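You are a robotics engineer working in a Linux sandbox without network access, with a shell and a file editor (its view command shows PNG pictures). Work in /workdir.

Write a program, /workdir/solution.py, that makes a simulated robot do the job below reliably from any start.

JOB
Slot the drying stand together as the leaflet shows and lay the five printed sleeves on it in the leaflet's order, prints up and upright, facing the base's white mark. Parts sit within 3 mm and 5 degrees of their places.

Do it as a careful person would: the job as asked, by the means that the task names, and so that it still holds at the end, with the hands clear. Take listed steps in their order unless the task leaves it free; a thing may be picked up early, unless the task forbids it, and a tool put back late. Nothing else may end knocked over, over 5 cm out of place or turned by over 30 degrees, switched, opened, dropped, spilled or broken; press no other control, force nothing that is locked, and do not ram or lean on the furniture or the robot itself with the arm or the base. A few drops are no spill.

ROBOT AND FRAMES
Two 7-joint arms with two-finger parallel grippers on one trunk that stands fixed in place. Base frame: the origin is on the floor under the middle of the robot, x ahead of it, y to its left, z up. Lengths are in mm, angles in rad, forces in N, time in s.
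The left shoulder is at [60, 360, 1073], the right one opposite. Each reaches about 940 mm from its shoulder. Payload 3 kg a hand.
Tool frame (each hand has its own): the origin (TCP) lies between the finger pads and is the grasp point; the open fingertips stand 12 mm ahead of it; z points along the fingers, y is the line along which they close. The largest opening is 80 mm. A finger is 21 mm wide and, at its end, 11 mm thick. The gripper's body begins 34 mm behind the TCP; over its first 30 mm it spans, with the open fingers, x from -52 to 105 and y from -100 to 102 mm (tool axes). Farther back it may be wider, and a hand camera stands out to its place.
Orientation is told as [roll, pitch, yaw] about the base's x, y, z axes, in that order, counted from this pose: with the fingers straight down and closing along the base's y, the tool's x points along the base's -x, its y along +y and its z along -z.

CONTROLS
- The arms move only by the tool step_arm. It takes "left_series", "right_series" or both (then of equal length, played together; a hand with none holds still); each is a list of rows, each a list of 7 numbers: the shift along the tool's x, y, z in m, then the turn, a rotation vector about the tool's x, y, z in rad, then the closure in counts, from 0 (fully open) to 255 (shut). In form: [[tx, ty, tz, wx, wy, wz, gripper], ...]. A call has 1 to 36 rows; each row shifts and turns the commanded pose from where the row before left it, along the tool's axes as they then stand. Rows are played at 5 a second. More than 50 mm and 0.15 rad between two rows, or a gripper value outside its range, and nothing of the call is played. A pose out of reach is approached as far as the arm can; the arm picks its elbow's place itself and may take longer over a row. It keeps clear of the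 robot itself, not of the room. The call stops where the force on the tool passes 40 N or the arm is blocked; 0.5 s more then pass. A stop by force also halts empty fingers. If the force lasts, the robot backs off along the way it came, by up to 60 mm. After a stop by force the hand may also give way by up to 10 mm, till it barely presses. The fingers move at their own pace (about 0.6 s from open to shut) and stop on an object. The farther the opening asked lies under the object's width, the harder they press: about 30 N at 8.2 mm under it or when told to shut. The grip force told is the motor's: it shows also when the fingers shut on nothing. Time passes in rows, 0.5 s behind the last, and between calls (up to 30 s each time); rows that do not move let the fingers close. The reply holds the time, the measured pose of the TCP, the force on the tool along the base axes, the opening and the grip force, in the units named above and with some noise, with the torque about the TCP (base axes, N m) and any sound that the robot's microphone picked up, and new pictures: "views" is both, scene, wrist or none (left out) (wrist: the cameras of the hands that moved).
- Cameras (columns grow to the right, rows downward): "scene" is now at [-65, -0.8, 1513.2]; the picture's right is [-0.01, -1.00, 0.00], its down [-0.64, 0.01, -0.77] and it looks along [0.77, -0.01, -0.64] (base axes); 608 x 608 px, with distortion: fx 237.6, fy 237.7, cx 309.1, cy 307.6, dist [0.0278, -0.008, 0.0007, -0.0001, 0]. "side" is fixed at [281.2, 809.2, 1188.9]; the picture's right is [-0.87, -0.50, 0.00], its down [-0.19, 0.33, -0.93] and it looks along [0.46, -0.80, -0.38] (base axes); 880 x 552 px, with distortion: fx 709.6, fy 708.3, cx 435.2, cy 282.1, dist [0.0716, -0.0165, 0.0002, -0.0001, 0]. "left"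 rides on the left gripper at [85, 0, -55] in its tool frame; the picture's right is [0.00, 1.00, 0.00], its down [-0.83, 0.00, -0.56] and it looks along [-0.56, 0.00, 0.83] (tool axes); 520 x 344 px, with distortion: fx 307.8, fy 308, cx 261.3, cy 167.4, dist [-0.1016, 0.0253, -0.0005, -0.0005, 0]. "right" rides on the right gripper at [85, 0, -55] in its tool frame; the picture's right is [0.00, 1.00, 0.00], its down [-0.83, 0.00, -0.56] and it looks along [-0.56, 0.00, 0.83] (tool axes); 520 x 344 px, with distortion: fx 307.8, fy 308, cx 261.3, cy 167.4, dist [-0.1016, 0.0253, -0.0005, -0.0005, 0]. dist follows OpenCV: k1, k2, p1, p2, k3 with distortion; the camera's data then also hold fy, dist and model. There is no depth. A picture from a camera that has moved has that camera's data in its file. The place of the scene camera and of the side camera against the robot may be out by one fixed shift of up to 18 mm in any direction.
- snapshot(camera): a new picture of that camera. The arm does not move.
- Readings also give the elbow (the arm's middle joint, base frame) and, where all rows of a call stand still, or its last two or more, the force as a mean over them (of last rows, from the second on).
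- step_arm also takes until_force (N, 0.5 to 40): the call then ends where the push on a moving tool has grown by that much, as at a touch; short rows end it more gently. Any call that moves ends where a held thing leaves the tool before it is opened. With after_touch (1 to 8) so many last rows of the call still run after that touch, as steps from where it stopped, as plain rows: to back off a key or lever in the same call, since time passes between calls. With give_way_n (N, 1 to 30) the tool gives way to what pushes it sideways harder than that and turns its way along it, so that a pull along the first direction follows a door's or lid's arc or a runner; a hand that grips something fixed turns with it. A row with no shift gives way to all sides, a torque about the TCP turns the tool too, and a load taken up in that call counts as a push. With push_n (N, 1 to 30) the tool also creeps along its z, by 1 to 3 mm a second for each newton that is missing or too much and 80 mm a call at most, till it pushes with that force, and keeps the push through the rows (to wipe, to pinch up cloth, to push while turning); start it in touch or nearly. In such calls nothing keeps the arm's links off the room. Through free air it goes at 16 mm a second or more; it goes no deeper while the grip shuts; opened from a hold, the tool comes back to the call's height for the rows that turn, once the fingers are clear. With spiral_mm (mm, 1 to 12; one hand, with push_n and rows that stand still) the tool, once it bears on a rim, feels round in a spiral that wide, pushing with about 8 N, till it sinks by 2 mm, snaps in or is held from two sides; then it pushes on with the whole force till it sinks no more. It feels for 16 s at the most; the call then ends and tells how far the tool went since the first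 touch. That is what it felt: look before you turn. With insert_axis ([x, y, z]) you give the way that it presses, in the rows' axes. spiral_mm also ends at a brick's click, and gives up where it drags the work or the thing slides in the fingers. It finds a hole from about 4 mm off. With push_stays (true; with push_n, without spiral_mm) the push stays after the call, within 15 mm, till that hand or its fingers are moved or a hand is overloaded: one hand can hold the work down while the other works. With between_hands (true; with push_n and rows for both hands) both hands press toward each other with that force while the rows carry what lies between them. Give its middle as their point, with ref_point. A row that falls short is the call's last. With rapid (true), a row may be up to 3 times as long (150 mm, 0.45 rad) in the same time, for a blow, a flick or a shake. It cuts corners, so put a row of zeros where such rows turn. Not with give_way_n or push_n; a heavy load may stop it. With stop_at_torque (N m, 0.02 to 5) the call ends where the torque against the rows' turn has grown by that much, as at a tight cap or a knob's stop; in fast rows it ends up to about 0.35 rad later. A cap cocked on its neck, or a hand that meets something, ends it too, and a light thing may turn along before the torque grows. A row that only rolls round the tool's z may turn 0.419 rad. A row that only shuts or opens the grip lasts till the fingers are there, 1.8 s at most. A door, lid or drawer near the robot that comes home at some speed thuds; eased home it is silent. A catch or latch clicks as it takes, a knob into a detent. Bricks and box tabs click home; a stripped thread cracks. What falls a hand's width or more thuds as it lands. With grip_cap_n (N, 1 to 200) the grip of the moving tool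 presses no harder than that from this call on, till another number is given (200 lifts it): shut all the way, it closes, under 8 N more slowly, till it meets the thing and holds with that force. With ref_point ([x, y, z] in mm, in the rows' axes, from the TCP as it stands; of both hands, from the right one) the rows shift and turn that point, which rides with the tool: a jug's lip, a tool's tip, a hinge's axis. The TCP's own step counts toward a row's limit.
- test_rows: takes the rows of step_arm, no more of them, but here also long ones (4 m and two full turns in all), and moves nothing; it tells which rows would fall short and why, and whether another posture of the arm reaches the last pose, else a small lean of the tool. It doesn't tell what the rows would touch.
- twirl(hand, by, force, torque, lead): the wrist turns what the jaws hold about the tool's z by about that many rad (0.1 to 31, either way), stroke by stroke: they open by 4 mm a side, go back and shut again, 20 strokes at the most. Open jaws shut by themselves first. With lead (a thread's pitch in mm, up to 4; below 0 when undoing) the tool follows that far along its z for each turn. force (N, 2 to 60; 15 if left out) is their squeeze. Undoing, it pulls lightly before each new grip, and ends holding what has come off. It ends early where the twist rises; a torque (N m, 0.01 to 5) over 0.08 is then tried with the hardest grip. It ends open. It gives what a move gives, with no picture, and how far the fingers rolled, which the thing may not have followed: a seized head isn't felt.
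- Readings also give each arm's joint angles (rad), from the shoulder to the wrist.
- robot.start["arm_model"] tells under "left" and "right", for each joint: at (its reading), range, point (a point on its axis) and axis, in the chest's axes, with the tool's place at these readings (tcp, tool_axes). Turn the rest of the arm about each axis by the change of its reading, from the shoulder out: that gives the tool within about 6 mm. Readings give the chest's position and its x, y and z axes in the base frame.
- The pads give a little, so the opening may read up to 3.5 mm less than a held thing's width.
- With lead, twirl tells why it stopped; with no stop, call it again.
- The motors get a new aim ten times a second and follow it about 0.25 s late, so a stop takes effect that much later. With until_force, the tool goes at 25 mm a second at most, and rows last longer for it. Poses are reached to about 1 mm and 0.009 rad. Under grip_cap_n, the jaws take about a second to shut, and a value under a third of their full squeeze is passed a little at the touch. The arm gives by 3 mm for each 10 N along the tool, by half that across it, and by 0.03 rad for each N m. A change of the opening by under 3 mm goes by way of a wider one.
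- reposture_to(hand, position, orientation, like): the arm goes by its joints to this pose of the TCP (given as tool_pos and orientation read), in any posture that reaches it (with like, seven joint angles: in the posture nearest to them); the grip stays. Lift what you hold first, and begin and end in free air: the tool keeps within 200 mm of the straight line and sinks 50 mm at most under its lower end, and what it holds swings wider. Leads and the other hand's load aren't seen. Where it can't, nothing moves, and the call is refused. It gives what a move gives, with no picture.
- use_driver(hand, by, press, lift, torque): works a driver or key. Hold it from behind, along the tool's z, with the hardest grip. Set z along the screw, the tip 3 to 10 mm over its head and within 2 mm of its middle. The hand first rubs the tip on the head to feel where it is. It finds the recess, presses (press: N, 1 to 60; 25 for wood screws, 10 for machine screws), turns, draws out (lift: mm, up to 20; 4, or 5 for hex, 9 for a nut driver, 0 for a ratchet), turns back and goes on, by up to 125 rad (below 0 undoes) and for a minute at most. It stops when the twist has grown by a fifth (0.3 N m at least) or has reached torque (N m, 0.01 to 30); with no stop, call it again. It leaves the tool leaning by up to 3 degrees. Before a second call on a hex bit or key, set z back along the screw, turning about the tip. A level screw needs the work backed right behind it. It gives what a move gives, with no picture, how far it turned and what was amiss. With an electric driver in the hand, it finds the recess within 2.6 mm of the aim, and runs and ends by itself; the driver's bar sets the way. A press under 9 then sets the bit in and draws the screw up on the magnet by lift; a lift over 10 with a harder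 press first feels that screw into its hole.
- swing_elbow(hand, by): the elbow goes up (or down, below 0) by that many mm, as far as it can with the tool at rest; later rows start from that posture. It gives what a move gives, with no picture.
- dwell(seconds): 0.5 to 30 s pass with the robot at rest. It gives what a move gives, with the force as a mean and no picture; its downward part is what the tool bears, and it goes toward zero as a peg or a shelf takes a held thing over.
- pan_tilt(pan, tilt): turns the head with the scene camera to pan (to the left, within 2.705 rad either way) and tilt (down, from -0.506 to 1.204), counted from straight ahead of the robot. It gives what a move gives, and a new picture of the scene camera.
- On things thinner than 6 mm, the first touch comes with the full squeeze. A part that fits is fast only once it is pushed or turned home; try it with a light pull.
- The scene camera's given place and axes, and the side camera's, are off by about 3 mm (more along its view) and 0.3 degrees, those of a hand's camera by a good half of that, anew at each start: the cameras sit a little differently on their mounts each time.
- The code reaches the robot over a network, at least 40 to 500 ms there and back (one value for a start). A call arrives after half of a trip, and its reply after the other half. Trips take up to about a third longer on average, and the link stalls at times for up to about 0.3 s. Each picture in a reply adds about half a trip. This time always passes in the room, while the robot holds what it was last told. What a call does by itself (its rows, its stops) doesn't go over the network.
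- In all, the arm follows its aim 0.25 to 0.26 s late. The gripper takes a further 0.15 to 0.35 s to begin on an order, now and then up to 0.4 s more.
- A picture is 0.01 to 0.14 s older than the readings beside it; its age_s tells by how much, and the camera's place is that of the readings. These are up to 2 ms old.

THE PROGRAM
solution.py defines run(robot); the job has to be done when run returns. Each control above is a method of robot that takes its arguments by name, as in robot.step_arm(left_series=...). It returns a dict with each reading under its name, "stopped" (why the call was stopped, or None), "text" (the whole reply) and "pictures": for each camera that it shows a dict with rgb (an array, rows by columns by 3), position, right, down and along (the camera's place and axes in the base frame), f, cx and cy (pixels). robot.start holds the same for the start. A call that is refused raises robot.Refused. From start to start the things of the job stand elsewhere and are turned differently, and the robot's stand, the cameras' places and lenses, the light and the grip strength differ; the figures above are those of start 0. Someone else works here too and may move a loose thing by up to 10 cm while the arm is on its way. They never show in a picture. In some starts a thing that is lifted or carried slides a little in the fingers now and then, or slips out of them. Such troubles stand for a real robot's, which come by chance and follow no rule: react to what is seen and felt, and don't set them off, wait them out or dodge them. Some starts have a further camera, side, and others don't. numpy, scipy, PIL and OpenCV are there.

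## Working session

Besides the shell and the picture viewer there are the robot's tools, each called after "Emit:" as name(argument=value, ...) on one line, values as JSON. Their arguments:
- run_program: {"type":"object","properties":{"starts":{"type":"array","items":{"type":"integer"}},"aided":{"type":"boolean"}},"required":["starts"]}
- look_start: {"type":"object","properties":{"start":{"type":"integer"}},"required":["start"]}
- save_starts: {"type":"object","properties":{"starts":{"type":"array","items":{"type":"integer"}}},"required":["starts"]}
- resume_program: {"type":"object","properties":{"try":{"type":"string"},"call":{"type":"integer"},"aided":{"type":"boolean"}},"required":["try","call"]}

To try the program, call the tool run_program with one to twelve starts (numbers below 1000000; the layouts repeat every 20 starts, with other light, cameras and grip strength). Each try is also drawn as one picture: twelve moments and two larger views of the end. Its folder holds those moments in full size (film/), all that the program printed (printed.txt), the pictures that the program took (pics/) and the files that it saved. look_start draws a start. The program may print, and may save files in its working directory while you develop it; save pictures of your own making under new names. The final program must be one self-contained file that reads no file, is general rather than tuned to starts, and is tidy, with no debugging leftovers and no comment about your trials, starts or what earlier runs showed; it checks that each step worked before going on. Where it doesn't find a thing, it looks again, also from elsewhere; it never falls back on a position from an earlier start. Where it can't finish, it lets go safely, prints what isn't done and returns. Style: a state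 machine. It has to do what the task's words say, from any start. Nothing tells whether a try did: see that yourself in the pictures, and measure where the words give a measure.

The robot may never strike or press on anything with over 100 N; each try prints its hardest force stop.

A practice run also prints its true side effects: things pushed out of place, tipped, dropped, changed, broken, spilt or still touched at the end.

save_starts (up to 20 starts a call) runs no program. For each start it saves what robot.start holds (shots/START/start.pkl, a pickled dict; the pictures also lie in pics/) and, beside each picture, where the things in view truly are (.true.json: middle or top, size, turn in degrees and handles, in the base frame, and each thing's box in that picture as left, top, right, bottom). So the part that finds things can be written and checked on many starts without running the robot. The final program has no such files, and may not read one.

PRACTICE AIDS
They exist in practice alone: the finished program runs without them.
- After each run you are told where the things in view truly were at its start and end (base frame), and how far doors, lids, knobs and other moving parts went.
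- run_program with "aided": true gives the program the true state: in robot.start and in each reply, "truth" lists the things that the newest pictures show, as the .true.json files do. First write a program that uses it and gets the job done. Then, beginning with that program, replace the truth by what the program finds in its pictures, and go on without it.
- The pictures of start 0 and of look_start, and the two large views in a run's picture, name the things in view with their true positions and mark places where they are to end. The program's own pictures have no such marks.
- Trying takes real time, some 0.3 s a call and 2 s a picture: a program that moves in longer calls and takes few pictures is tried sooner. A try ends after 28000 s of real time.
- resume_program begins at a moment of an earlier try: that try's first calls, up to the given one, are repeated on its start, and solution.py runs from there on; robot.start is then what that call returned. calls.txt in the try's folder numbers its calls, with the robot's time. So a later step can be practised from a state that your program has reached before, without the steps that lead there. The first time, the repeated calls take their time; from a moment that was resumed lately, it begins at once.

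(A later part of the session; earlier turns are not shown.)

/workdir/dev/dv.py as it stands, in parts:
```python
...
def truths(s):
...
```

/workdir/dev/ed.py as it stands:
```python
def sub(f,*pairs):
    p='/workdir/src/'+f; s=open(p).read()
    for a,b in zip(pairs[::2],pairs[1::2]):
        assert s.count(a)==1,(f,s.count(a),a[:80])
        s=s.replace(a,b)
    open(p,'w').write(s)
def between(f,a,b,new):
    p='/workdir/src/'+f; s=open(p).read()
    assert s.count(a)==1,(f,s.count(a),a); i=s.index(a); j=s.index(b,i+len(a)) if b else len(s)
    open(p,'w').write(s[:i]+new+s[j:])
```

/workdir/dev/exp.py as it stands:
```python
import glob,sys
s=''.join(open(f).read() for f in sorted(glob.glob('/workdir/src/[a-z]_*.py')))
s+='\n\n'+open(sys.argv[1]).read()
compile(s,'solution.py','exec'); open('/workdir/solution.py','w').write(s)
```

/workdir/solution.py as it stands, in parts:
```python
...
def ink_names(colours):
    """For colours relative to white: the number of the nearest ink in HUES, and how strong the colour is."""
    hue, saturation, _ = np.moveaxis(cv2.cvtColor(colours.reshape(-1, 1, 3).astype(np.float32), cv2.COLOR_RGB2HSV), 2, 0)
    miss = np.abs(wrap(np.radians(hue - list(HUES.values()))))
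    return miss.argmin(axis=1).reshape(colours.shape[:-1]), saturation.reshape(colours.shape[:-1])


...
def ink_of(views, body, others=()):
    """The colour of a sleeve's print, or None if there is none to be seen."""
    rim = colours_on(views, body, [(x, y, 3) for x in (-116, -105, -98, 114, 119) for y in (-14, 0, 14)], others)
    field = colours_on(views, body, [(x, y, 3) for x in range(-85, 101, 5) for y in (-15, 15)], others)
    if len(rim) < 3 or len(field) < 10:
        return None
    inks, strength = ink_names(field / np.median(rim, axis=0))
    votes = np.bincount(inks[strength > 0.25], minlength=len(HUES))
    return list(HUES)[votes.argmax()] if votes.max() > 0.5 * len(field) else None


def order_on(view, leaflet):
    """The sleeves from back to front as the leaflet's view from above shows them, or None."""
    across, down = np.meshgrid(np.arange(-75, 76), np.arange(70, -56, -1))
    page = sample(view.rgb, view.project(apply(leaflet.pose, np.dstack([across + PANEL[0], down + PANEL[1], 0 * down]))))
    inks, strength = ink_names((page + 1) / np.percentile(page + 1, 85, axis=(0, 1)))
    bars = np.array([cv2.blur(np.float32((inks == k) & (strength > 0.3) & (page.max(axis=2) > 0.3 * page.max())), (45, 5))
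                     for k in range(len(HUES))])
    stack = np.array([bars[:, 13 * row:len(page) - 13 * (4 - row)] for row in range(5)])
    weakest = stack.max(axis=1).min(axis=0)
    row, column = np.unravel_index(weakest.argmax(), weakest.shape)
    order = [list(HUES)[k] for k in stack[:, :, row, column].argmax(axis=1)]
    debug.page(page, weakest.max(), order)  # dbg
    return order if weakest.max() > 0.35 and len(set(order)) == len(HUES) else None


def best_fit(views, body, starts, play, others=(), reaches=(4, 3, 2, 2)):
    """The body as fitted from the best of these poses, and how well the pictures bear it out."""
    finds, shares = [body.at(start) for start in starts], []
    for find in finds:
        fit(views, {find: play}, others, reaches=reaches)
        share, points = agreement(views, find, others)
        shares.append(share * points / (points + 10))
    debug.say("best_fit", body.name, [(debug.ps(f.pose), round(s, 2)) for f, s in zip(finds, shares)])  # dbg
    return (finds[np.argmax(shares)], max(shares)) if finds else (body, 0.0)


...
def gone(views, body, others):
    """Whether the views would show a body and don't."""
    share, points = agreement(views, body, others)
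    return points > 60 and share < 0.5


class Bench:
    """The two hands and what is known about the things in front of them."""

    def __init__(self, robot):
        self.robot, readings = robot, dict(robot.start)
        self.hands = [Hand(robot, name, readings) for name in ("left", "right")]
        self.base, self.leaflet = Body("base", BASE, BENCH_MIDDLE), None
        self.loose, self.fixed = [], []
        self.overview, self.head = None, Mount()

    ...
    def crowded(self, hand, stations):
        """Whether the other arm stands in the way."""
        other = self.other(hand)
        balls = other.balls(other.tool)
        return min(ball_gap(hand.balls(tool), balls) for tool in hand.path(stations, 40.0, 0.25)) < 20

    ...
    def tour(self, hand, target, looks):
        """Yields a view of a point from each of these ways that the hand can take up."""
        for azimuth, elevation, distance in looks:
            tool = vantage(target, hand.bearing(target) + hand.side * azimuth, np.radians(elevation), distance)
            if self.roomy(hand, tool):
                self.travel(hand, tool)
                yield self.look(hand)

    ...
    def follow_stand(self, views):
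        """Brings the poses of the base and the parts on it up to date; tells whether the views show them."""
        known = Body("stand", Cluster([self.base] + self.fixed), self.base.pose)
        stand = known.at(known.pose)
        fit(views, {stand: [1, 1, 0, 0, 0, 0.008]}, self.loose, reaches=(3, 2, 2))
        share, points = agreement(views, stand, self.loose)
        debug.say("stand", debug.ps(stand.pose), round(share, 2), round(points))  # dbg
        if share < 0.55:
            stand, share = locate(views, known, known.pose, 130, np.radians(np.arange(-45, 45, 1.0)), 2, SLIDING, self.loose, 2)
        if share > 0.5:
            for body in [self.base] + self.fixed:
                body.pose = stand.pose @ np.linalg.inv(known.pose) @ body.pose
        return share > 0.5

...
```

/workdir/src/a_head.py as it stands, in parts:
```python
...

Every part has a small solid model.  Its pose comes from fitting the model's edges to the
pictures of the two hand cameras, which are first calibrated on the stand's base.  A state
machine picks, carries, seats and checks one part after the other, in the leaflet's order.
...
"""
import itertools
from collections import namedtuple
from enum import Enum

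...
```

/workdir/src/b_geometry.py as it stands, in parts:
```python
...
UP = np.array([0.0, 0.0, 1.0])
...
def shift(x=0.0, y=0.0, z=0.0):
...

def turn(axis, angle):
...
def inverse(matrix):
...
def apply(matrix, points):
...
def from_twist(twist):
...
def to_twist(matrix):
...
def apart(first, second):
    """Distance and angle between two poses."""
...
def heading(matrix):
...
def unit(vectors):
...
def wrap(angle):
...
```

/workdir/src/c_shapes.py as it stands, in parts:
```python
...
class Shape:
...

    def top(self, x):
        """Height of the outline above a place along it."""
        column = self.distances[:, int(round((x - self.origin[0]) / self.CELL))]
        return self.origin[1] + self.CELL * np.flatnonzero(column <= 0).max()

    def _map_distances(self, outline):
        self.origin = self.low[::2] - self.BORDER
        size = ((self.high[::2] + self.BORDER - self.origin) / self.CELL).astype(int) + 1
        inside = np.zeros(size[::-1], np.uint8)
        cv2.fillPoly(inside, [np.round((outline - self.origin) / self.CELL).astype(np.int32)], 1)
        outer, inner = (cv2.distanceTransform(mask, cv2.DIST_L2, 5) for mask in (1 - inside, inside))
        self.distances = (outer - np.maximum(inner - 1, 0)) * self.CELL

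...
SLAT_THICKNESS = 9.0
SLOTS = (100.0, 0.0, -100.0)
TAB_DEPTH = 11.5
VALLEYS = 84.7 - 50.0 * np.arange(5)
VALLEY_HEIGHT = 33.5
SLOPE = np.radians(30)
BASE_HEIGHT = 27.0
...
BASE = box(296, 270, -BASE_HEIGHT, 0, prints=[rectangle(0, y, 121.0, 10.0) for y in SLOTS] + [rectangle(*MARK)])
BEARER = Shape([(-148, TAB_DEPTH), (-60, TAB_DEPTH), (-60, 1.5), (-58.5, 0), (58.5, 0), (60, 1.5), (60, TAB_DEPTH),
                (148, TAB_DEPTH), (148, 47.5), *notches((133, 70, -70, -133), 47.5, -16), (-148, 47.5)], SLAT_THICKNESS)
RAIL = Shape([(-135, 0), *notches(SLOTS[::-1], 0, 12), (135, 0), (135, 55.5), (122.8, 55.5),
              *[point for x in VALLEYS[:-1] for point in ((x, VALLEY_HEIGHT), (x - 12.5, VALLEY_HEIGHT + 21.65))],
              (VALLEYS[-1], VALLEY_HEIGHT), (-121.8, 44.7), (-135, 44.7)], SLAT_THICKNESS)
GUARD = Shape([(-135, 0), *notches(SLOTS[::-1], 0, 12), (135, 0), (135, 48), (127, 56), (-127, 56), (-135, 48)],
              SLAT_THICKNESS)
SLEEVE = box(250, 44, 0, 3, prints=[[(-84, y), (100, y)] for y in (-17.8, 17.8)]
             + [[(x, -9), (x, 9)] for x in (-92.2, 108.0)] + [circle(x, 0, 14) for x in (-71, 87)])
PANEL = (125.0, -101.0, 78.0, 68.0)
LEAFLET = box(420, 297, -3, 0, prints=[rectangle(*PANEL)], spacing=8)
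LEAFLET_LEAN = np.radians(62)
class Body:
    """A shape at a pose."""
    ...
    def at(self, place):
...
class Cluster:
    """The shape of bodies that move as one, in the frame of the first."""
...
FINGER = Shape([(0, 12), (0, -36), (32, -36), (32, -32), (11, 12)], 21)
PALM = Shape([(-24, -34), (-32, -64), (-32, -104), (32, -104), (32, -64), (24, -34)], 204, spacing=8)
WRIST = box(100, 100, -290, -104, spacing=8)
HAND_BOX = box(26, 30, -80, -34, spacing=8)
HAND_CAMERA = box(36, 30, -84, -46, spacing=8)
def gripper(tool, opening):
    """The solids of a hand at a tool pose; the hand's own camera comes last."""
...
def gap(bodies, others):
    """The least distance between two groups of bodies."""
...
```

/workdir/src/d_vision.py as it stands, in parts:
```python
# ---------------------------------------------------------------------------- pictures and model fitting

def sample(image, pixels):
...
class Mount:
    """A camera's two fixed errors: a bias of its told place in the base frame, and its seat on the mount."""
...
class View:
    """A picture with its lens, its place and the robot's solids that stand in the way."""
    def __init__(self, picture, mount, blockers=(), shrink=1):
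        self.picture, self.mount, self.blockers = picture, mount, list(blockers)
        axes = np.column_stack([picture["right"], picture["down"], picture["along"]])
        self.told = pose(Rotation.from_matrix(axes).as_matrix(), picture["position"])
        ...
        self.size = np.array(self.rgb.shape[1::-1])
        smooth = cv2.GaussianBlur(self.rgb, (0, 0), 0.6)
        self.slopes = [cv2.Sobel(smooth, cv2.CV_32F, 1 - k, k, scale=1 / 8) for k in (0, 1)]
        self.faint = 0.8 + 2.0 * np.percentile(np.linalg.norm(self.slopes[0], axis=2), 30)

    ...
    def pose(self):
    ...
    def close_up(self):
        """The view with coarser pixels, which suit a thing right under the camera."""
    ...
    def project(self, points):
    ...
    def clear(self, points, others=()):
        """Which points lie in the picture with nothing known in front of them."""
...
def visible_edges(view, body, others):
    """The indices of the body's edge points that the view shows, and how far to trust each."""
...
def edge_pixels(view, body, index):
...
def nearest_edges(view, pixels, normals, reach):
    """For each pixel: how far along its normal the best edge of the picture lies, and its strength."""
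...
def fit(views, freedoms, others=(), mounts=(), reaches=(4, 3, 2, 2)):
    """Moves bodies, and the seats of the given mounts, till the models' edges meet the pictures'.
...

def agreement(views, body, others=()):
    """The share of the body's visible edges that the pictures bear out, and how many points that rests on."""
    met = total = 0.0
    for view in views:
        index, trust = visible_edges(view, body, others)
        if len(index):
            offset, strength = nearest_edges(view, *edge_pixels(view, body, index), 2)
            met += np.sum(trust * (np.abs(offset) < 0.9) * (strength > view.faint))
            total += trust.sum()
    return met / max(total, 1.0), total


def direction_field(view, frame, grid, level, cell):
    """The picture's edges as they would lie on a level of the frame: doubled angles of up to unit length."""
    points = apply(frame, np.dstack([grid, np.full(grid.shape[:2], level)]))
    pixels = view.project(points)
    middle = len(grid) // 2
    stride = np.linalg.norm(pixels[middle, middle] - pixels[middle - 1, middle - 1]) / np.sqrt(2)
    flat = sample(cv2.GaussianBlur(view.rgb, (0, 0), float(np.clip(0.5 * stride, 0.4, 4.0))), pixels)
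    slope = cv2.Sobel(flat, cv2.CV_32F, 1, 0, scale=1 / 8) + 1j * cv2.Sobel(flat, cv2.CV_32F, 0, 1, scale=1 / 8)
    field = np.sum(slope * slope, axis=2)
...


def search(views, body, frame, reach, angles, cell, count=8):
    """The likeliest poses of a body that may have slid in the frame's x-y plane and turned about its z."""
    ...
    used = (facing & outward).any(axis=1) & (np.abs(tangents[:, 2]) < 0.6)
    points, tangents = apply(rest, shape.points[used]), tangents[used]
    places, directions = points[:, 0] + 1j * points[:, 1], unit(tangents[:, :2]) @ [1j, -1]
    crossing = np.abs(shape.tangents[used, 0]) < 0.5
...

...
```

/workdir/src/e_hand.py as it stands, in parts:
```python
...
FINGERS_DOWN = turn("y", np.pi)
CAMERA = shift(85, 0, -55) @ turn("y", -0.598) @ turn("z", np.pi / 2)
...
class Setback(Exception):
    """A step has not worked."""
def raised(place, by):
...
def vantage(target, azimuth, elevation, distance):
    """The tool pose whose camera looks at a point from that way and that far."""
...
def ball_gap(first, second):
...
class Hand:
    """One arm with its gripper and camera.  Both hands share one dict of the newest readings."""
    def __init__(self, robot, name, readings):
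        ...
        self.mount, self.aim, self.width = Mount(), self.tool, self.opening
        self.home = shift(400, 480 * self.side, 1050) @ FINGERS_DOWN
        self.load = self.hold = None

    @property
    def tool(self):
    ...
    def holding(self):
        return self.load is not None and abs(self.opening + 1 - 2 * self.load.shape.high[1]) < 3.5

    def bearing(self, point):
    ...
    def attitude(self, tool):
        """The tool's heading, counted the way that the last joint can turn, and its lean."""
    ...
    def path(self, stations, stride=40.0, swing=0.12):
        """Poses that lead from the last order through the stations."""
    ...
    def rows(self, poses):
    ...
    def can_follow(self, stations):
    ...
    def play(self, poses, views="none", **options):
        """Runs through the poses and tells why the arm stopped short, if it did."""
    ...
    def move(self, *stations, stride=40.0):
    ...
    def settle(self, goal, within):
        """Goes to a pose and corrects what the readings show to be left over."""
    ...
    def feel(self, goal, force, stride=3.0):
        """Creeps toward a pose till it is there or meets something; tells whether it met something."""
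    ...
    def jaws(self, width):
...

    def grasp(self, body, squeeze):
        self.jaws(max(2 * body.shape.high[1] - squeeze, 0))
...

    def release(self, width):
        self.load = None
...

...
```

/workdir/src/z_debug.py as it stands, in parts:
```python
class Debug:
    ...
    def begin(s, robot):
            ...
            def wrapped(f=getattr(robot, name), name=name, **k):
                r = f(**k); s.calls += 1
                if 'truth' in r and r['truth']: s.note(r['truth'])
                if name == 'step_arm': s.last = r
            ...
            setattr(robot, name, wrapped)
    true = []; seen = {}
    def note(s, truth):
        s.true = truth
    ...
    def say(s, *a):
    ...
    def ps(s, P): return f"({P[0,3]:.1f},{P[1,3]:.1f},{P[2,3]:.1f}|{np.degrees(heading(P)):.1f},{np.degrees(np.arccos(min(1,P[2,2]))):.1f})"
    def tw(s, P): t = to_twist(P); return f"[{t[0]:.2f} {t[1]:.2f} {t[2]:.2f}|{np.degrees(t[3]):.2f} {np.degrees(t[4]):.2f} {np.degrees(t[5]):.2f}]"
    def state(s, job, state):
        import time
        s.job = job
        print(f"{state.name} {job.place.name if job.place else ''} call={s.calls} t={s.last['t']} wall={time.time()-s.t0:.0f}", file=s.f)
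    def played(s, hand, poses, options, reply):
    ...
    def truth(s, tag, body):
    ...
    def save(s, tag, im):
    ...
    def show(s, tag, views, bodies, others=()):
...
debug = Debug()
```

View /workdir/dev/m.png

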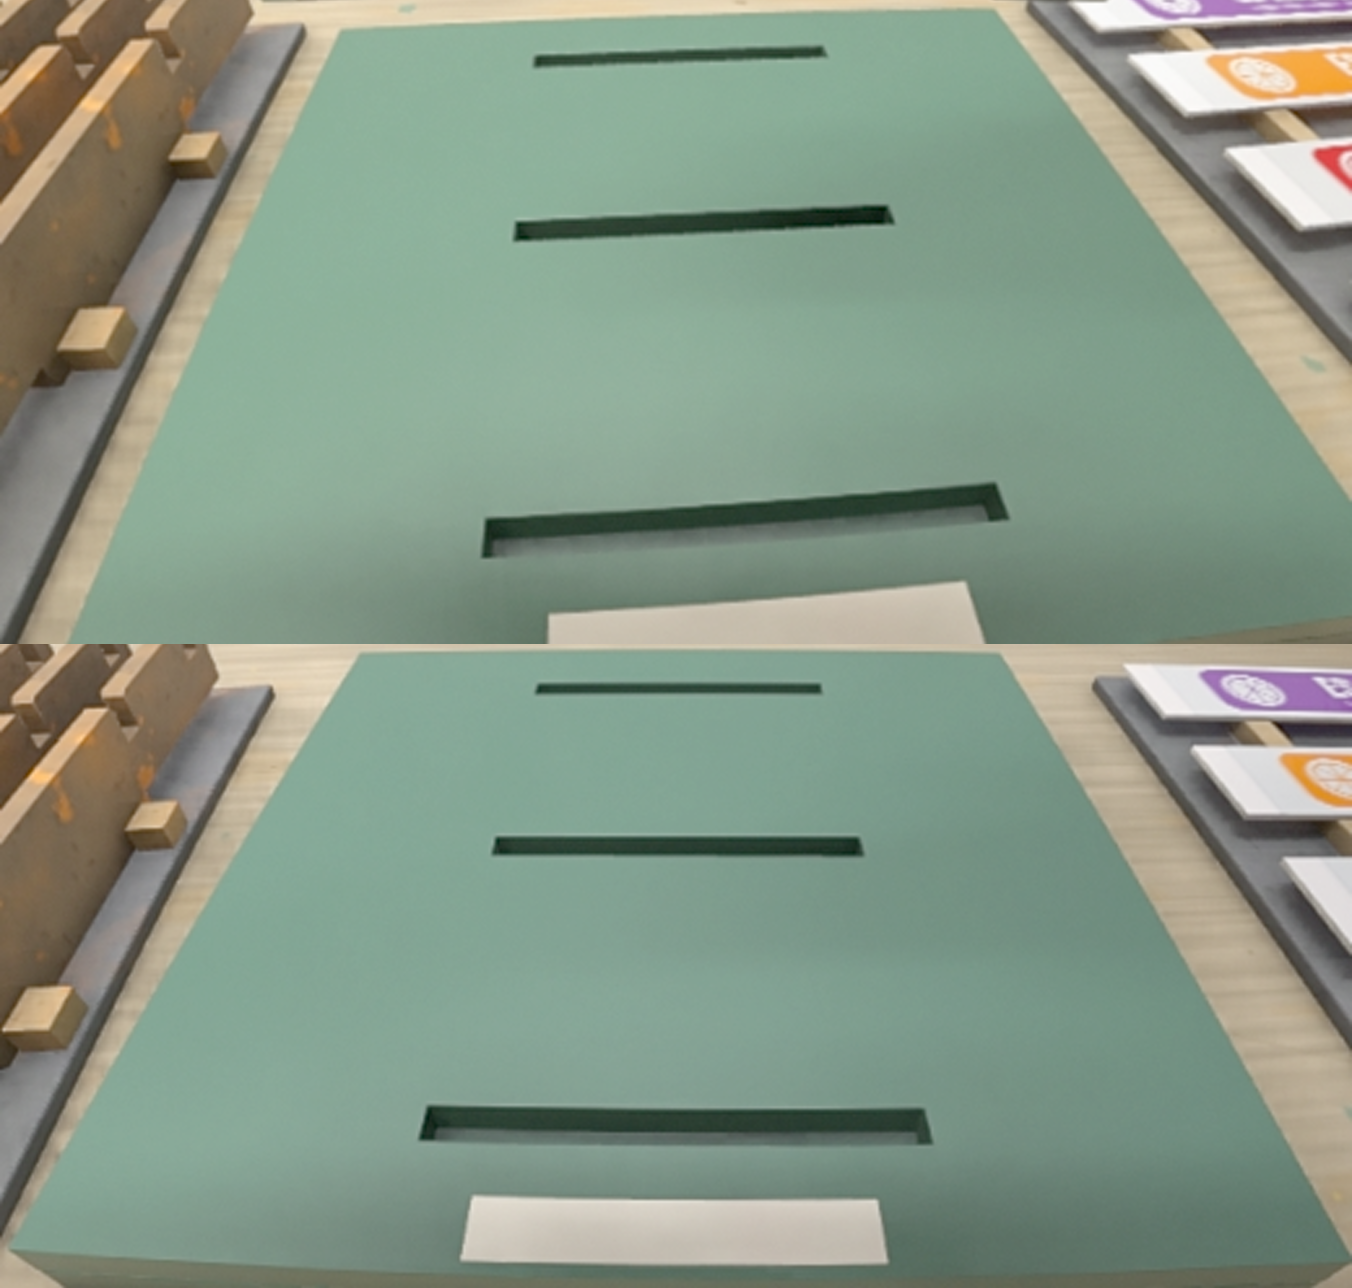

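```bash
cd /workdir && for s in 23 25; do grep -B17 -m1 -E "held bearer moved \[\S+ \S+ -1[0-9]" runs/011_start$s/log.txt | grep -E "NEW|#|CARRY|ALIGN|held" | cut -c1-150; echo; done; grep -E "^   pick|^   held" runs/011_start25/log.txt | cut -c1-70 | grep held | head -4
```

```text
     #52 left n=1 to [620.2 151.8 811.7] err [-0.7  0.   0.9] [-0.11  0.01 -0.07] F[-0.3  0.1 -0.1] open 14.6 g0.0    
     #53 left n=1 to [620.2 151.8 811.7] err [-0.6  0.1  0.9] [-0.11  0.13 -0.01] F[-0.3  0.1  0. ] open 14.6 g0.0    
     #54 left n=1 to [620.2 151.8 811.7] err [ 0.4 -1.2 -0.1] [-0.11  0.13 -0.07] F[ 0.6 -0.7  0.8] open 14.6 g0.0    
     #55 left n=1 to [620.2 151.8 811.7] err [-0.4  0.3 -0. ] [ 0.29 -0.28 -0.13] F[-0.4 -0.8  0.3] open 14.6 g0.1    
     #56 left n=9 to [620.2 151.8 785.7] err [-0.3  0.  -0.5] [ 0.17 -0.16 -0.01] F[-0.8  0.6 -0.1] open 14.6 g0.1 {'until_force': 6}   
     #57 left n=3 to [620.1 151.8 785.5] err [-0.2  0.  -0.2] [ 0.1  -0.21 -0.01] F[0.1 0.  0.4] open 8.7 g20.8    
     NEW 58 cross bearer [620.0, 151.0, 782.0] 0.0 1
     #58 left n=4 to [620.1 151.8 810.5] err [-0.8 -0.3  0.3] [ 0.1  -0.09 -0.12] F[ 0.7 -0.6 -1.4] open 8.3 g21.2    
CARRY bearer call=58 t=124.2 wall=208
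     NEW 59 cross bearer [697.0, -53.0, 805.0] -90.0 0
     #59 left n=20 to [698.3 -51.2 834.2] err [-1.6 -1.3 -0.5] [ 0.04 -0.34  0.34] F[ 0.1 -0.2 -0.8] open 8.3 g21.0    
     #62 right n=11 to [ 541.1 -208.6  984.6] err [-1.7  0.7 -0.4] [0.01 0.36 0.21] F[-0.4  0.5  0. ] open 79.9 g0.1    
ALIGN bearer call=62 t=131.9 wall=220
     #63 right n=1 to [ 539.4 -207.9  984.2] err [-0.1 -0.2  0.1] [ 0.08 -0.08  0.  ] F[0.1 0.2 0.4] open 79.9 g0.0    
     #64 left n=1 to [696.7 -52.5 833.7] err [0.  0.7 0.6] [ 0.12  0.11 -0.52] F[ 0.3  0.5 -0.3] open 8.3 g20.7    
   held bearer moved [-0.41 -0.27 -15.12|-0.06 -0.04 -0.04] 0.84 [[0.85, 224.88], [0.95, 61.29]]

     #40 left n=14 to [462.3 338.  845.2] err [-0.2 -0.6  1.8] [-0.08 -0.1  -0.31] F[-0.8  0.4 -0.8] open 15.4 g0.2    
     #41 left n=1 to [462.1 337.4 847. ] err [0.1 0.1 0.2] [ 0. -0. -0.] F[ 0.1 -0.4  0.2] open 15.4 g0.1    
     #42 left n=3 to [461.6 338.1 811.3] err [ 2.4  0.5 -0.7] [-0.1  -0.01  0.2 ] F[ 0.4  0.  -0.1] open 15.4 g0.1    
     #43 left n=1 to [461.6 338.1 811.3] err [-0.4  0.1 -0.5] [-0.1  -0.01  0.2 ] F[-0.2  0.3 -1. ] open 15.4 g0.0    
     #44 left n=9 to [461.6 338.1 785.3] err [-0.8 -0.9 -0.3] [-0.1  -0.01  0.2 ] F[0.9 0.4 0. ] open 15.4 g0.1 {'until_force': 6}   
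     #45 left n=3 to [461.2 337.7 785.2] err [-0.4 -0.3 -0.2] [ 0.06 -0.01 -0.  ] F[-0.4  1.4  0. ] open 8.7 g27.0    
     NEW 46 cross bearer [461.0, 337.0, 778.0] 0.0 1
     #46 left n=4 to [461.2 337.7 810.2] err [-0.1 -0.6 -0.8] [ 0.   -0.01  0.11] F[ 0.5 -0.1 -0.2] open 8.0 g27.5    
CARRY bearer call=46 t=109.4 wall=177
     NEW 47 cross bearer [585.0, 114.0, 802.0] -89.0 1
     #47 left n=20 to [585.8 114.7 833.9] err [-1.  -1.4 -1. ] [ 0.01 -0.1   0.12] F[ 0.4  0.1 -0.8] open 8.0 g27.0    
     #49 right n=12 to [429.3 -43.2 984.2] err [-0.3  0.3 -3.4] [-0.29  0.3  -0.25] F[ 0.4 -0.1  0.4] open 80.1 g0.2    
ALIGN bearer call=49 t=117.3 wall=187
     #50 right n=1 to [429.  -42.9 980.8] err [-0.5 -0.3  0.3] [ 0.2  -0.05 -0.01] F[-0.3 -0.6  0.7] open 80.1 g0.1    
     #51 left n=1 to [584.8 113.3 832.9] err [-0.1 -0.   0.2] [-0.    0.11 -0.  ] F[-0.3  0.   0. ] open 8.0 g27.4    
   held bearer moved [-1.29 -0.15 -18.15|0.37 0.13 0.06] 0.73 [[0.7, 222.91], [0.97, 60.21]]

   held bearer moved [-1.29 -0.15 -18.15|0.37 0.13 0.06] 0.73 [[0.7, 2
   held bearer moved [-0.38 -0.10 0.67|1.12 0.17 0.14] 0.86 [[0.88, 21
   held bearer moved [0.14 0.01 -0.71|-0.47 0.21 -0.03] 0.83 [[0.82, 2
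   held rail moved [-0.30 -0.06 -0.14|0.70 0.13 0.05] 0.84 [[0.85, 228
```

```bash
cd /workdir && sed -n 126,130p runs/011_start28/calls.txt; cat > /tmp/x.py <<'EOF'
def run(robot):
    h = Hand(robot, 'left', dict(robot.start)); h.width = 0
    goal = h.aim
    ps_ = h.path([raised(goal, 110), shift(0, -250, 110) @ goal], 12)
    for a, b in zip(ps_, ps_[1:]):
        st = h.play([h.aim, b]); r = h.readings
        t = min((t for t in r['truth'] if 'rail' in t['name']), key=lambda t: np.linalg.norm(np.array(t['centre']) - h.tool[:3, 3]))
        print(r['t'], h.tool[1:3, 3].round(0), (np.array(t['centre']) - h.tool[:3, 3]).round(0), t.get('tilt'), h.opening, r['left_gripper_force'], st or '')
        if h.opening < 3: break
EOF
python3 dev/exp.py /tmp/x.py
```

```text
126 257.6 s step_arm
127 259.1 s step_arm
128 261.1 s step_arm
129 262.9 s step_arm
130 264.6 s step_arm
```

Emit:
resume_program(try="011_start28", call=127, aided=true)

```text
start 28: the program ran to its end; ended at 260 s after 2 calls; force stops 0; side effects: none; picture: runs/012_start28/film.png
truly, at the start (base frame, mm): stand base middle [564.0, -60.0, 753.0], turned -93.0 degrees; cross bearer middle [562.0, 224.0, 772.0], turned 0.0 degrees; cross bearer middle [562.0, 188.0, 772.0], turned 0.0 degrees; cross bearer middle [562.0, 152.0, 772.0], turned 0.0 degrees; toothed rail middle [562.0, 296.0, 776.0], turned 0.0 degrees; side guard middle [562.0, 368.0, 776.0], turned 0.0 degrees; toothed rail middle [562.0, 260.0, 776.0], turned 0.0 degrees; side guard middle [562.0, 332.0, 776.0], turned 0.0 degrees; orange printed sleeve middle [654.0, -372.0, 759.0], turned -92.0 degrees; green printed sleeve middle [451.0, -364.0, 759.0], turned -92.0 degrees; purple printed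 sleeve middle [722.0, -374.0, 759.0], turned -92.0 degrees; red printed sleeve middle [587.0, -369.0, 759.0], turned -92.0 degrees; blue printed sleeve middle [519.0, -366.0, 759.0], turned -92.0 degrees; slat board middle [562.0, 260.0, 749.0], turned -90.0 degrees; sleeve board middle [587.0, -369.0, 749.0], turned -92.0 degrees; leaflet middle [913.0, -23.0, 873.0], turned -90.0 degrees
truly, at the end (base frame, mm): stand base middle [564.0, -60.0, 753.0], turned -93.0 degrees; cross bearer middle [564.0, -59.0, 779.0], turned -92.0 degrees; cross bearer middle [664.0, -64.0, 779.0], turned -93.0 degrees; cross bearer middle [465.0, -55.0, 779.0], turned -93.0 degrees; toothed rail middle [562.0, 296.0, 776.0], turned 0.0 degrees; side guard middle [562.0, 368.0, 776.0], turned 0.0 degrees; toothed rail middle [562.0, 261.0, 776.0], turned 0.0 degrees; side guard middle [562.0, 332.0, 776.0], turned 0.0 degrees; orange printed sleeve middle [654.0, -372.0, 759.0], turned -92.0 degrees; green printed sleeve middle [451.0, -364.0, 759.0], turned -92.0 degrees; purple printed sleeve middle [722.0, -374.0, 759.0], turned -92.0 degrees; red printed sleeve middle [587.0, -369.0, 759.0], turned -92.0 degrees; blue printed sleeve middle [519.0, -366.0, 759.0], turned -92.0 degrees; slat board middle [562.0, 260.0, 749.0], turned -90.0 degrees; green t-shirt middle [598.0, 588.0, 766.0]; sleeve board middle [587.0, -369.0, 749.0], turned -92.0 degrees
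     #0 left n=1 to [580.6 259.5 831.8] err [-0.1  0.6 -0.5] [-0.  0. -0.] F[ 0.4  0.5 -0.8] open 8.7 g0.1    
258.9 [260. 831.] [-18.  -0. -55.] 1 8.7 0.1 
     #0 left n=1 to [580.6 259.5 842.8] err [ 0.   0.4 -0.3] [-0.    0.   -0.11] F[0.5 0.9 0. ] open 0.0 g15.1  stopped in row 1 (left hand): the held thing left the tool; the commanded pose is now the measured one  
260.1 [260. 842.] [-19.   1. -66.] 0 0.0 15.1 stopped in row 1 (left hand): the held thing left the tool; the commanded pose is now the measured one
```

```bash
cd /workdir && cp -r src /tmp/src_v1 && cat > /tmp/e3.py <<'EOF'
import sys; sys.path.insert(0,'dev')
from ed import *
# ---- shapes
between('c_shapes.py','    def top(self, x):','    def _map_distances','''    def section(self, x, breadth):
        """The bottom and the top of the outline over a stretch along it."""
        first, last = np.round((x + np.array([-breadth, breadth]) / 2 - self.origin[0]) / self.CELL).astype(int)
        return self.origin[1] + self.CELL * np.flatnonzero(self.distances[:, first:last].min(axis=1) <= 0)[[0, -1]]

''')
# ---- vision
between('d_vision.py','def agreement(','def direction_field','''def agreement(views, body, others=()):
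    """The share of the body's visible edges that the pictures bear out, and how many points that rests on.

    The few edges across a part count as much as the many along it, for they alone fix its place lengthwise.
    """
    met, total = np.zeros(2), np.zeros(2)
    for view in views:
        index, trust = visible_edges(view, body, others)
        if len(index):
            offset, strength = nearest_edges(view, *edge_pixels(view, body, index), 2)
            across = (np.abs(body.shape.tangents[index, 0]) < 0.7).astype(int)
            met += np.bincount(across, trust * (np.abs(offset) < 0.9) * (strength > view.faint), 2)
            total += np.bincount(across, trust, 2)
    return np.mean((met + 6 * met.sum() / max(total.sum(), 1.0)) / (total + 6)), total.sum()


''')
sub('d_vision.py','''    points, tangents = apply(rest, shape.points[used]), tangents[used]
''','''    if not used.any():
        return []
    points, tangents = apply(rest, shape.points[used]), tangents[used]
''',
'''    flat = sample(cv2.GaussianBlur(view.rgb, (0, 0), float(np.clip(0.5 * stride, 0.4, 4.0))), pixels)''',
'''    flat = sample(view.blurred(round(float(np.clip(0.5 * stride, 0.4, 4.0)), 1)), pixels)''',
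'''        smooth = cv2.GaussianBlur(self.rgb, (0, 0), 0.6)
        self.slopes = [cv2.Sobel(smooth, cv2.CV_32F''','''        self.blurred = functools.lru_cache(4)(functools.partial(cv2.GaussianBlur, self.rgb, (0, 0)))
        self.slopes = [cv2.Sobel(self.blurred(0.6), cv2.CV_32F''')
sub('a_head.py','import itertools\n','import functools\nimport itertools\n')
# ---- hand
sub('e_hand.py','shift(400, 480 * self.side, 1050)','shift(320, 380 * self.side, 1080)',
'''        self.load = self.hold = None
''','''        self.load = self.hold = None
        self.span = 0.0
''',
'abs(self.opening + 1 - 2 * self.load.shape.high[1]) < 3.5','self.width + 2.5 < self.opening < self.span + 3.5')
between('e_hand.py','    def grasp(self','    def release','''    def grasp(self, body, grip):
        """Shuts the fingers on a body, which centres it between them."""
        self.jaws(max(grip.span - (5.0 if body.shape is SLEEVE else 9.0), 0))
        x, _, z = apply(inverse(self.tool) @ body.pose, grip.held[:3, 3])
        self.load, self.hold, self.span = body, shift(x, 0, z) @ inverse(grip.held), grip.span
        body.pose = self.tool @ self.hold

''')
EOF
python3 /tmp/e3.py && cat > src/f_bench.py <<'EOF'
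# ---------------------------------------------------------------------------- finding things

SLATS = {"bearer": BEARER, "rail": RAIL, "guard": GUARD}
HUES = {"red": 357, "orange": 28, "green": 128, "blue": 215, "purple": 282}
BENCH_MIDDLE = shift(600, 0, 767)
RACK_LEVEL, BOARD_LEVEL, TRAVEL_LEVEL = -19.2, -9.0, 160.0
ALL_ROUND = np.radians(np.arange(-180, 180, 1.5))

# How far a body may be off along and about its own axes when it is fitted.
SLIDING = np.array([10, 10, 0.3, 0, 0, 0.1])
RESTING = np.array([5, 5, 2, 0.05, 0.02, 0.05])
FALLEN = np.array([8, 8, 8, 0.3, 0.08, 0.08])

# Ways to look at a point: azimuth from the arm's own bearing, elevation in degrees, distance.
CALIBRATION_LOOKS = ((0.55, 73, 330), (0.55, 42, 260), (-0.25, 56, 210), (-1.0, 78, 300), (-1.0, 45, 280), (1.25, 70, 230))
SEARCH_LOOKS = ((0.0, 62, 330), (-0.9, 62, 340), (0.9, 62, 340), (0.0, 80, 380), (0.0, 45, 330), (-0.5, 45, 360),
                (0.5, 45, 360), (-1.4, 75, 330), (1.4, 75, 330))


def ink_names(colours):
    """For colours relative to white: the number of the nearest ink in HUES, and how strong the colour is."""
    hue, saturation, _ = np.moveaxis(cv2.cvtColor(colours.reshape(-1, 1, 3).astype(np.float32), cv2.COLOR_RGB2HSV), 2, 0)
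    miss = np.abs(wrap(np.radians(hue - list(HUES.values()))))
    return miss.argmin(axis=1).reshape(colours.shape[:-1]), saturation.reshape(colours.shape[:-1])


def colours_on(views, body, points, others=()):
    points = apply(body.pose, points)
    seen = [sample(view.rgb, view.project(points))[view.clear(points, others)] for view in views]
    return np.vstack(seen) + 1


def ink_of(views, body, others=()):
    """The colour of a sleeve's print, or None if there is none to be seen."""
    rim = colours_on(views, body, [(x, y, 3) for x in (-116, -105, -98, 114, 119) for y in (-14, 0, 14)], others)
    field = colours_on(views, body, [(x, y, 3) for x in range(-85, 101, 5) for y in (-15, 15)], others)
    if len(rim) < 3 or len(field) < 10:
        return None
    inks, strength = ink_names(field / np.median(rim, axis=0))
    votes = np.bincount(inks[strength > 0.25], minlength=len(HUES))
    return list(HUES)[votes.argmax()] if votes.max() > 0.5 * len(field) else None


def order_on(view, leaflet):
    """The sleeves from back to front as the leaflet's view from above shows them, or None."""
    across, down = np.meshgrid(np.arange(-75, 76), np.arange(70, -56, -1))
    page = sample(view.rgb, view.project(apply(leaflet.pose, np.dstack([across + PANEL[0], down + PANEL[1], 0 * down]))))
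    inks, strength = ink_names((page + 1) / np.percentile(page + 1, 85, axis=(0, 1)))
    bars = np.array([cv2.blur(np.float32((inks == k) & (strength > 0.3) & (page.max(axis=2) > 0.3 * page.max())), (45, 5))
                     for k in range(len(HUES))])
    stack = np.array([bars[:, 13 * row:len(page) - 13 * (4 - row)] for row in range(5)])
    weakest = stack.max(axis=1).min(axis=0)
    row, column = np.unravel_index(weakest.argmax(), weakest.shape)
    order = [list(HUES)[k] for k in stack[:, :, row, column].argmax(axis=1)]
    debug.page(page, weakest.max(), order)  # dbg
    return order if weakest.max() > 0.35 and len(set(order)) == len(HUES) else None


def best_fit(views, body, starts, play, others=(), reaches=(4, 3, 2, 2)):
    """The body as fitted from the best of these poses, and how well the pictures bear it out."""
    finds, shares = [body.at(start) for start in starts], []
    for find in finds:
        fit(views, {find: play}, others, reaches=reaches)
        share, points = agreement(views, find, others)
        shares.append(share * points / (points + 10))
    debug.say("  best_fit", body.name, len(finds), [(debug.ps(finds[i].pose), round(shares[i], 2)) for i in np.argsort(shares)[::-1][:3]])  # dbg
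    return (finds[np.argmax(shares)], max(shares)) if finds else (body, 0.0)


def locate(views, body, frame, reach, angles, cell, play, others=(), count=4):
    return best_fit(views, body, [place for _, place in search(views, body, frame, reach, angles, cell, count)], play, others)


def gone(views, body, others):
    """Whether the views would show a body and don't."""
    share, points = agreement(views, body, others)
    return points > 60 and share < 0.5


class Bench:
    """The two hands and what is known about the things in front of them."""

    def __init__(self, robot):
        self.robot, readings = robot, dict(robot.start)
        self.hands = [Hand(robot, name, readings) for name in ("left", "right")]
        self.base, self.leaflet = Body("base", BASE, BENCH_MIDDLE), None
        self.loose, self.fixed = [], []
        self.head = Mount()

    @property
    def things(self):
        return [self.base] + self.fixed + self.loose + [self.leaflet] * (self.leaflet is not None)

    @property
    def table(self):
        return self.base.pose[2, 3] - BASE_HEIGHT

    def besides(self, body):
        return [thing for thing in self.things if thing is not body]

    def other(self, hand):
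        return self.hands[1 - self.hands.index(hand)]

    def nearest_first(self, point):
        return sorted(self.hands, key=lambda hand: np.linalg.norm(hand.shoulder - point))

    def level(self, point, above_base):
        return shift(point[0], point[1], self.base.pose[2, 3] + above_base)

    def move_stand(self, place):
        change = place @ np.linalg.inv(self.base.pose)
        for body in [self.base] + self.fixed:
            body.pose = change @ body.pose

    # Getting about.

    def route(self, hand, goal):
        """Stations that lead over everything; a part is carried no higher than it has to be."""
        floor = self.base.pose[2, 3] + TRAVEL_LEVEL
        if hand.load is not None:
            tops = [thing.points[:, 2].max() for thing in self.besides(hand.load) if thing is not self.leaflet]
            hangs = [tool[2, 3] - body.points[:, 2].min() for tool in (hand.aim, goal)
                     for body in gripper(tool, hand.opening) + [hand.load.at(tool @ hand.hold)]]
            floor = max(tops + [self.table + 64]) + max(hangs) + 28
        return [raised(tool, floor - tool[2, 3]) for tool in (hand.aim, goal) if tool[2, 3] < floor - 1] + [goal]

    def crowded(self, hand, stations):
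        """Whether the other arm stands in the way."""
        other = self.other(hand)
        balls = other.balls(other.tool)
        return min(ball_gap(hand.balls(tool), balls) for tool in hand.path(stations, 40.0, 0.25)) < 20

    def roomy(self, hand, tool, subject):
        """Whether a pose is in reach and clear of the leaflet and the parked arm.

        The room beside the bench is unknown, so the hand also stays within the robot's width or near its subject.
        """
        balls, other = hand.balls(tool), self.other(hand)
        return (hand.slack(tool) > 0 and ball_gap(balls, other.balls(other.home)) > 10
                and np.max(hand.side * balls[:, 1] + balls[:, 3]) < max(500, hand.side * subject[1] + 260)
                and (self.leaflet is None or np.all(self.leaflet.distance(balls[:, :3]) > balls[:, 3] + 30)))

    def park(self, hand):
        if hand.load is None and apart(hand.tool, hand.home)[0] > 20:
            hand.move(*self.route(hand, hand.home))

    def travel(self, hand, goal):
        """Goes to a pose with the other arm out of the way."""
        self.park(self.other(hand))
        hand.move(*self.route(hand, goal))

    # Looking.

    def look(self, hand):
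        return hand.look(self.other(hand))

    def tour(self, hand, target, looks):
        """Yields a view of a point from each of these ways that the hand can take up."""
        hand.width = 80
        for azimuth, elevation, distance in looks:
            tool = vantage(target, hand.bearing(target) + hand.side * azimuth, np.radians(elevation), distance)
            if self.roomy(hand, tool, target):
                self.travel(hand, tool)
                yield self.look(hand)

    def views_of(self, spot, count):
        tours = (self.tour(hand, spot, SEARCH_LOOKS) for hand in self.nearest_first(spot))
        views = list(itertools.islice(itertools.chain.from_iterable(tours), count))
        if len(views) < 2:
            raise Setback("the hands cannot get a view of the place")
        return views

    def overview(self, pan, tilt):
        for hand in self.hands:
            self.park(hand)
        return View(self.robot.pan_tilt(pan=pan, tilt=tilt)["pictures"]["scene"], self.head)

    def spot_base(self, view):
        base, share = locate([view], self.base.at(BENCH_MIDDLE), BENCH_MIDDLE, 500, ALL_ROUND, 4, SLIDING, count=2)
        if share > 0.6:
            self.move_stand(base.pose)
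        return share > 0.6

    def spot_leaflet(self, view):
        frame = self.level(self.base.pose[:3, 3] + [300, 0, 0], -BASE_HEIGHT)
        start = frame @ turn("z", -np.pi / 2) @ turn("x", LEAFLET_LEAN) @ shift(y=LEAFLET.high[1])
        leaflet, share = locate([view], Body("leaflet", LEAFLET, start), frame, 300, np.radians(np.arange(-40, 41, 2)),
                                4, [20, 2, 20, 0.005, 0.05, 0.03], count=10)
        if share > 0.6:
            self.leaflet = leaflet
        debug.show("survey", [view], [self.base, leaflet])  # dbg
        return share > 0.6

    def calibrate(self):
        """Finds the errors of the hands' cameras, and with them the base's exact pose, from views of the base."""
        views = []
        for hand in self.hands:
            offsets = []
            for view in self.tour(hand, self.base.pose[:3, 3], CALIBRATION_LOOKS):
                nominal = hand.tool @ CAMERA
                twist = Rotation.from_matrix(view.told[:3, :3] @ nominal[:3, :3].T).as_rotvec()
                offsets.append(np.r_[view.told[:3, 3] - nominal[:3, 3], twist])
                views.append(view)
            if len(offsets) < 3:
                return False
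            hand.mount.bias = from_twist(np.mean(offsets, axis=0))
        self.base.pose = search(views, self.base, self.base.pose, 130, ALL_ROUND, 3, 1)[0][1]
        fit(views, {self.base: [10, 10, 10, 0, 0, 0.1]}, mounts=[hand.mount for hand in self.hands],
            reaches=(10, 8, 6, 4, 3, 2, 2, 2))
        debug.say("calibrated", len(views), debug.ps(self.base.pose), [to_twist(h.mount.seat) for h in self.hands], [round(agreement([view], self.base)[0], 2) for view in views])  # dbg
        debug.dump("calibrate", views)  # dbg
        return min(agreement([view], self.base)[0] for view in views) > 0.6

    def read_leaflet(self):
        panel = apply(self.leaflet.pose, [*PANEL[:2], 0])
        for hand in self.nearest_first(panel):
            facing = hand.side * wrap(heading(self.leaflet.pose) + np.pi / 2 - hand.bearing(panel))
            for view in self.tour(hand, panel, [(facing, 35, 270), (facing, 30, 350), (0, 40, 300), (0, 30, 430)]):
                order = order_on(view, self.leaflet)
                if order:
                    return order
        return None

    def follow_stand(self, views):
        """Brings the poses of the base and the parts on it up to date; tells whether the views show them."""
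        frame = [self.base] + [part for part in self.fixed if part.name in SLATS]
        others = [thing for thing in self.things if thing not in frame]
        known = Body("stand", Cluster(frame), self.base.pose)
        stand, share = best_fit(views, known, [known.pose], [1, 1, 0, 0, 0, 0.008], others, reaches=(3, 2, 2))
        if share < 0.55:
            stand, share = locate(views, known, known.pose, 130, np.radians(np.arange(-45, 45, 1.0)), 2, SLIDING, others, 2)
        debug.say("stand", debug.ps(stand.pose), round(share, 2))  # dbg
        if share > 0.5:
            self.move_stand(stand.pose)
        return share > 0.5

    def measure_hold(self, hand, views):
        """Finds how a part really sits in the fingers, from the other hand's view and the hand's own."""
        part, tool, others = hand.load, hand.tool, self.besides(hand.load)
        views, axes = [views[0], views[1].close_up()], np.abs(hand.hold[:3, :3]).T
        play = np.r_[axes @ [3, 0.3, 3], axes @ [0.01 if hand.span == SLAT_THICKNESS else 0.08, 0.05, 0.003]]
        starts = [tool @ shift(z=slide) @ turn("y", pitch) @ hand.hold for slide in (0, 4, 8) for pitch in (0, -0.07, 0.07)]
        pads = tool @ turn("x", np.pi / 2)
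        starts += [place for _, place in search(views[:1], part, pads, 30, np.radians(np.arange(-30, 30.1, 0.5)), 1, 2)]
        found, share = best_fit(views, part, starts, play, others)
        found, share = best_fit(views, part, [found.pose @ shift(x) for x in (0, -4, 4, -9, 9)], play, others)
        debug.say("held", part.name, "moved", debug.tw(inverse(part.pose) @ found.pose), round(share, 2), [np.round(agreement([v], found, others), 2).tolist() for v in views])  # dbg
        debug.truth("held", found)  # dbg
        if share > 0.5:
            part.pose, hand.hold = found.pose, inverse(tool) @ found.pose
        return share > 0.5

    # Parts that wait in their rack or on their board.

    def resting(self, name, point):
        if name in SLATS:
            return Body(name, SLATS[name], self.level(point, RACK_LEVEL))
        return Body(name, SLEEVE, self.level(point, BOARD_LEVEL))

    def hints(self, name, view):
        """Places where the head's picture shows something like that part, the likeliest first."""
        part = self.resting("guard" if name in SLATS else name, self.base.pose[:3, 3])
        finds = [part.at(place) for _, place in search([view], part, part.pose, 620, ALL_ROUND, 3, 24)]
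        middles = [find.middle for find in finds if self.base.distance(find.middle - [0, 0, 40]) > 5
                   and (name in SLATS or ink_of([view], find) == name)]
        spots = []
        for middle in middles:
            if all(np.linalg.norm(middle - spot) > 150 for spot in spots):
                spots.append(middle)
        debug.say("hints", name, np.round(spots).tolist())  # dbg
        return spots[:3]

    def inspect(self, name, spot):
        """Looks at a place from three sides, notes the parts of that family which wait there and returns them."""
        views, finds = self.views_of(spot, 3), []
        for kind in SLATS if name in SLATS else [name]:
            part = self.resting(kind, spot)
            angles = np.radians(np.arange(0, 180 if kind in ("bearer", "guard") else 360, 1.0))
            finds += [(score, part.at(place)) for score, place in search(views, part, part.pose, 240, angles, 2, 14)]
        taken = []
        for score, find in sorted(finds, key=lambda entry: -entry[0]):
            if score > 0.25 and gap([find], taken + self.fixed + [self.base]) > 3:
                taken.append(find)
        for find in taken:
            fit(views, {find: RESTING}, taken + self.fixed)
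            find.name = ink_of(views, find) if name in HUES else find.name
        debug.say("inspect", [(f.name, debug.ps(f.pose), round(agreement(views, f, taken + self.fixed)[0], 2)) for f in taken])  # dbg
        debug.show("inspect", views, taken)  # dbg
        taken = [find for find in taken if find.name and agreement(views, find, taken + self.fixed)[0] > 0.6]
        self.loose = taken + [part for part in self.loose if gap([part], taken) > 1 and not gone(views, part, self.things)
                              and part.name not in [find.name for find in taken if find.name in HUES]]
        return taken

    # Parts that have fallen or been pushed, and may lie any way up.

    def fallen_poses(self, views, part, spot, bearing, pitch):
        """Scored poses of a part near a spot that points about that way and is pitched by that much."""
        rolls = (0, -30, 30) if part.shape is SLEEVE else (0, -25, 25, -48, 48, -70, 70, -90, 90)
        ways = (0, 180) if part.shape in (RAIL, SLEEVE) else (0,)
        angles = np.radians([way + swing for way in ways for swing in range(-24, 25, 2)])
        finds = []
        for level, roll in itertools.product(range(-24 - 2 * abs(pitch), 80 + 2 * abs(pitch), 10), rolls):
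            frame = self.level(spot, level) @ turn("z", bearing) @ turn("y", np.radians(pitch))
            start = part.at(frame @ turn("x", np.radians(roll)) @ shift(*-part.shape.middle))
            finds += search(views, start, frame, 160, angles, 4, 4)
        return sorted(finds, key=lambda find: -find[0])

    def seek(self, part, spot):
        """Looks for a part near a spot; notes it and returns it if it is there."""
        views = self.views_of(self.level(spot, 10)[:3, 3], 4)
        self.follow_stand(views)
        debug.dump("seek", views, part=part, spot=spot)  # dbg
        return self.pick_out(views, part, spot)

    def pick_out(self, views, part, spot):
        def possible(body):
            return (body.points[:, 2].min() > self.table - 8 and gap([body], self.things) > -4
                    and all(np.linalg.norm(body.middle - thing.middle) > 12 for thing in self.things if thing.shape is body.shape)
                    and (part.name in SLATS or ink_of(views, body, self.things) == part.name))

        best, best_share = None, 0.6
        for swing, pitch in itertools.product((0, 1, -1, 2), (0, -6, 6, -12, 12, -18, 18, -24, 24)):
            finds = self.fallen_poses(views, part, spot, heading(part.pose) + swing * np.pi / 4, pitch)
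            starts = itertools.islice((place for _, place in finds[:150] if possible(part.at(place))), 8)
            found, share = best_fit(views, part, starts, FALLEN, self.things, reaches=(6, 5, 4, 3, 3, 2, 2))
            if share > best_share and possible(found):
                best, best_share = found, share
            if best_share > 0.75:
                break
        if best is not None:
            debug.say("sought", best.name, debug.ps(best.pose), round(best_share, 2))  # dbg
            debug.truth("sought", best)  # dbg
            debug.show("seek", views, [best], self.things)  # dbg
            self.loose.append(best)
        return best


EOF
cat > src/g_plan.py <<'EOF'
# ---------------------------------------------------------------------------- planning

# A grip: the tool's pose in the part's frame before and after the fingers shut, the part's width between them,
# their opening on the way in, and how far they reach over the part.
Grip = namedtuple("Grip", "cost tool held span width overlap")
# A plan: the goal is the part's pose in the base's frame.  With no place, the part is held out for the other hand.
Plan = namedtuple("Plan", "hand grip place goal")
Shove = namedtuple("Shove", "hand part tool way")
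HALF_TURN = turn("z", np.pi)
LAYING_TILT = np.radians(8)
HOVER = 30.0


class Place:
    """Where a part belongs: its possible poses in the base's frame, and how far it sinks in on its way there."""

    def __init__(self, name, poses, depth):
        self.name, self.poses, self.depth = name, poses, depth
        self.shape, self.part = SLATS.get(name, SLEEVE), None

    def nearest_pose(self, base, part):
        return min((base.pose @ goal for goal in self.poses), key=lambda goal: apart(goal, part.pose)[1])

    def miss(self, base, part):
        """How far a part is off this place, along and about its own axes."""
        middle = shift(*part.shape.middle)
        return to_twist(inverse(self.nearest_pose(base, part) @ middle) @ part.pose @ middle)

    def takes(self, base, part):
        miss = self.miss(base, part)
        return part.name == self.name and np.linalg.norm(miss[:3]) < 2.4 and np.linalg.norm(miss[3:]) < 0.07


def slat_places():
    steps = (("bearer", [shift(0, y, -TAB_DEPTH) for y in SLOTS], TAB_DEPTH),
             ("rail", [shift(x, 0, 8) @ turn("z", np.pi / 2) for x in (-70, 70)], 28.0),
             ("guard", [shift(x, 0, 8) @ turn("z", np.pi / 2) for x in (-133, 133)], 28.0))
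    return [Place(name, [spot] if name == "rail" else [spot, spot @ HALF_TURN], depth)
            for name, spots, depth in steps for spot in spots]


def sleeve_places(order):
    return [Place(name, [shift(0, valley, 8 + VALLEY_HEIGHT) @ turn("x", SLOPE) @ shift(y=SLEEVE.high[1])], 22.0)
            for name, valley in zip(order, VALLEYS)]


def let_go_pose(goal, shape):
    """Where a part is let go.  A sleeve is held a little flatter than its slope, which keeps the palm off the stand."""
    if shape is not SLEEVE:
        return goal
    edge = shift(y=SLEEVE.high[1])
    return goal @ shift(y=0.7) @ edge @ turn("x", -LAYING_TILT) @ inverse(edge)


def grip_sites(part, edgewise):
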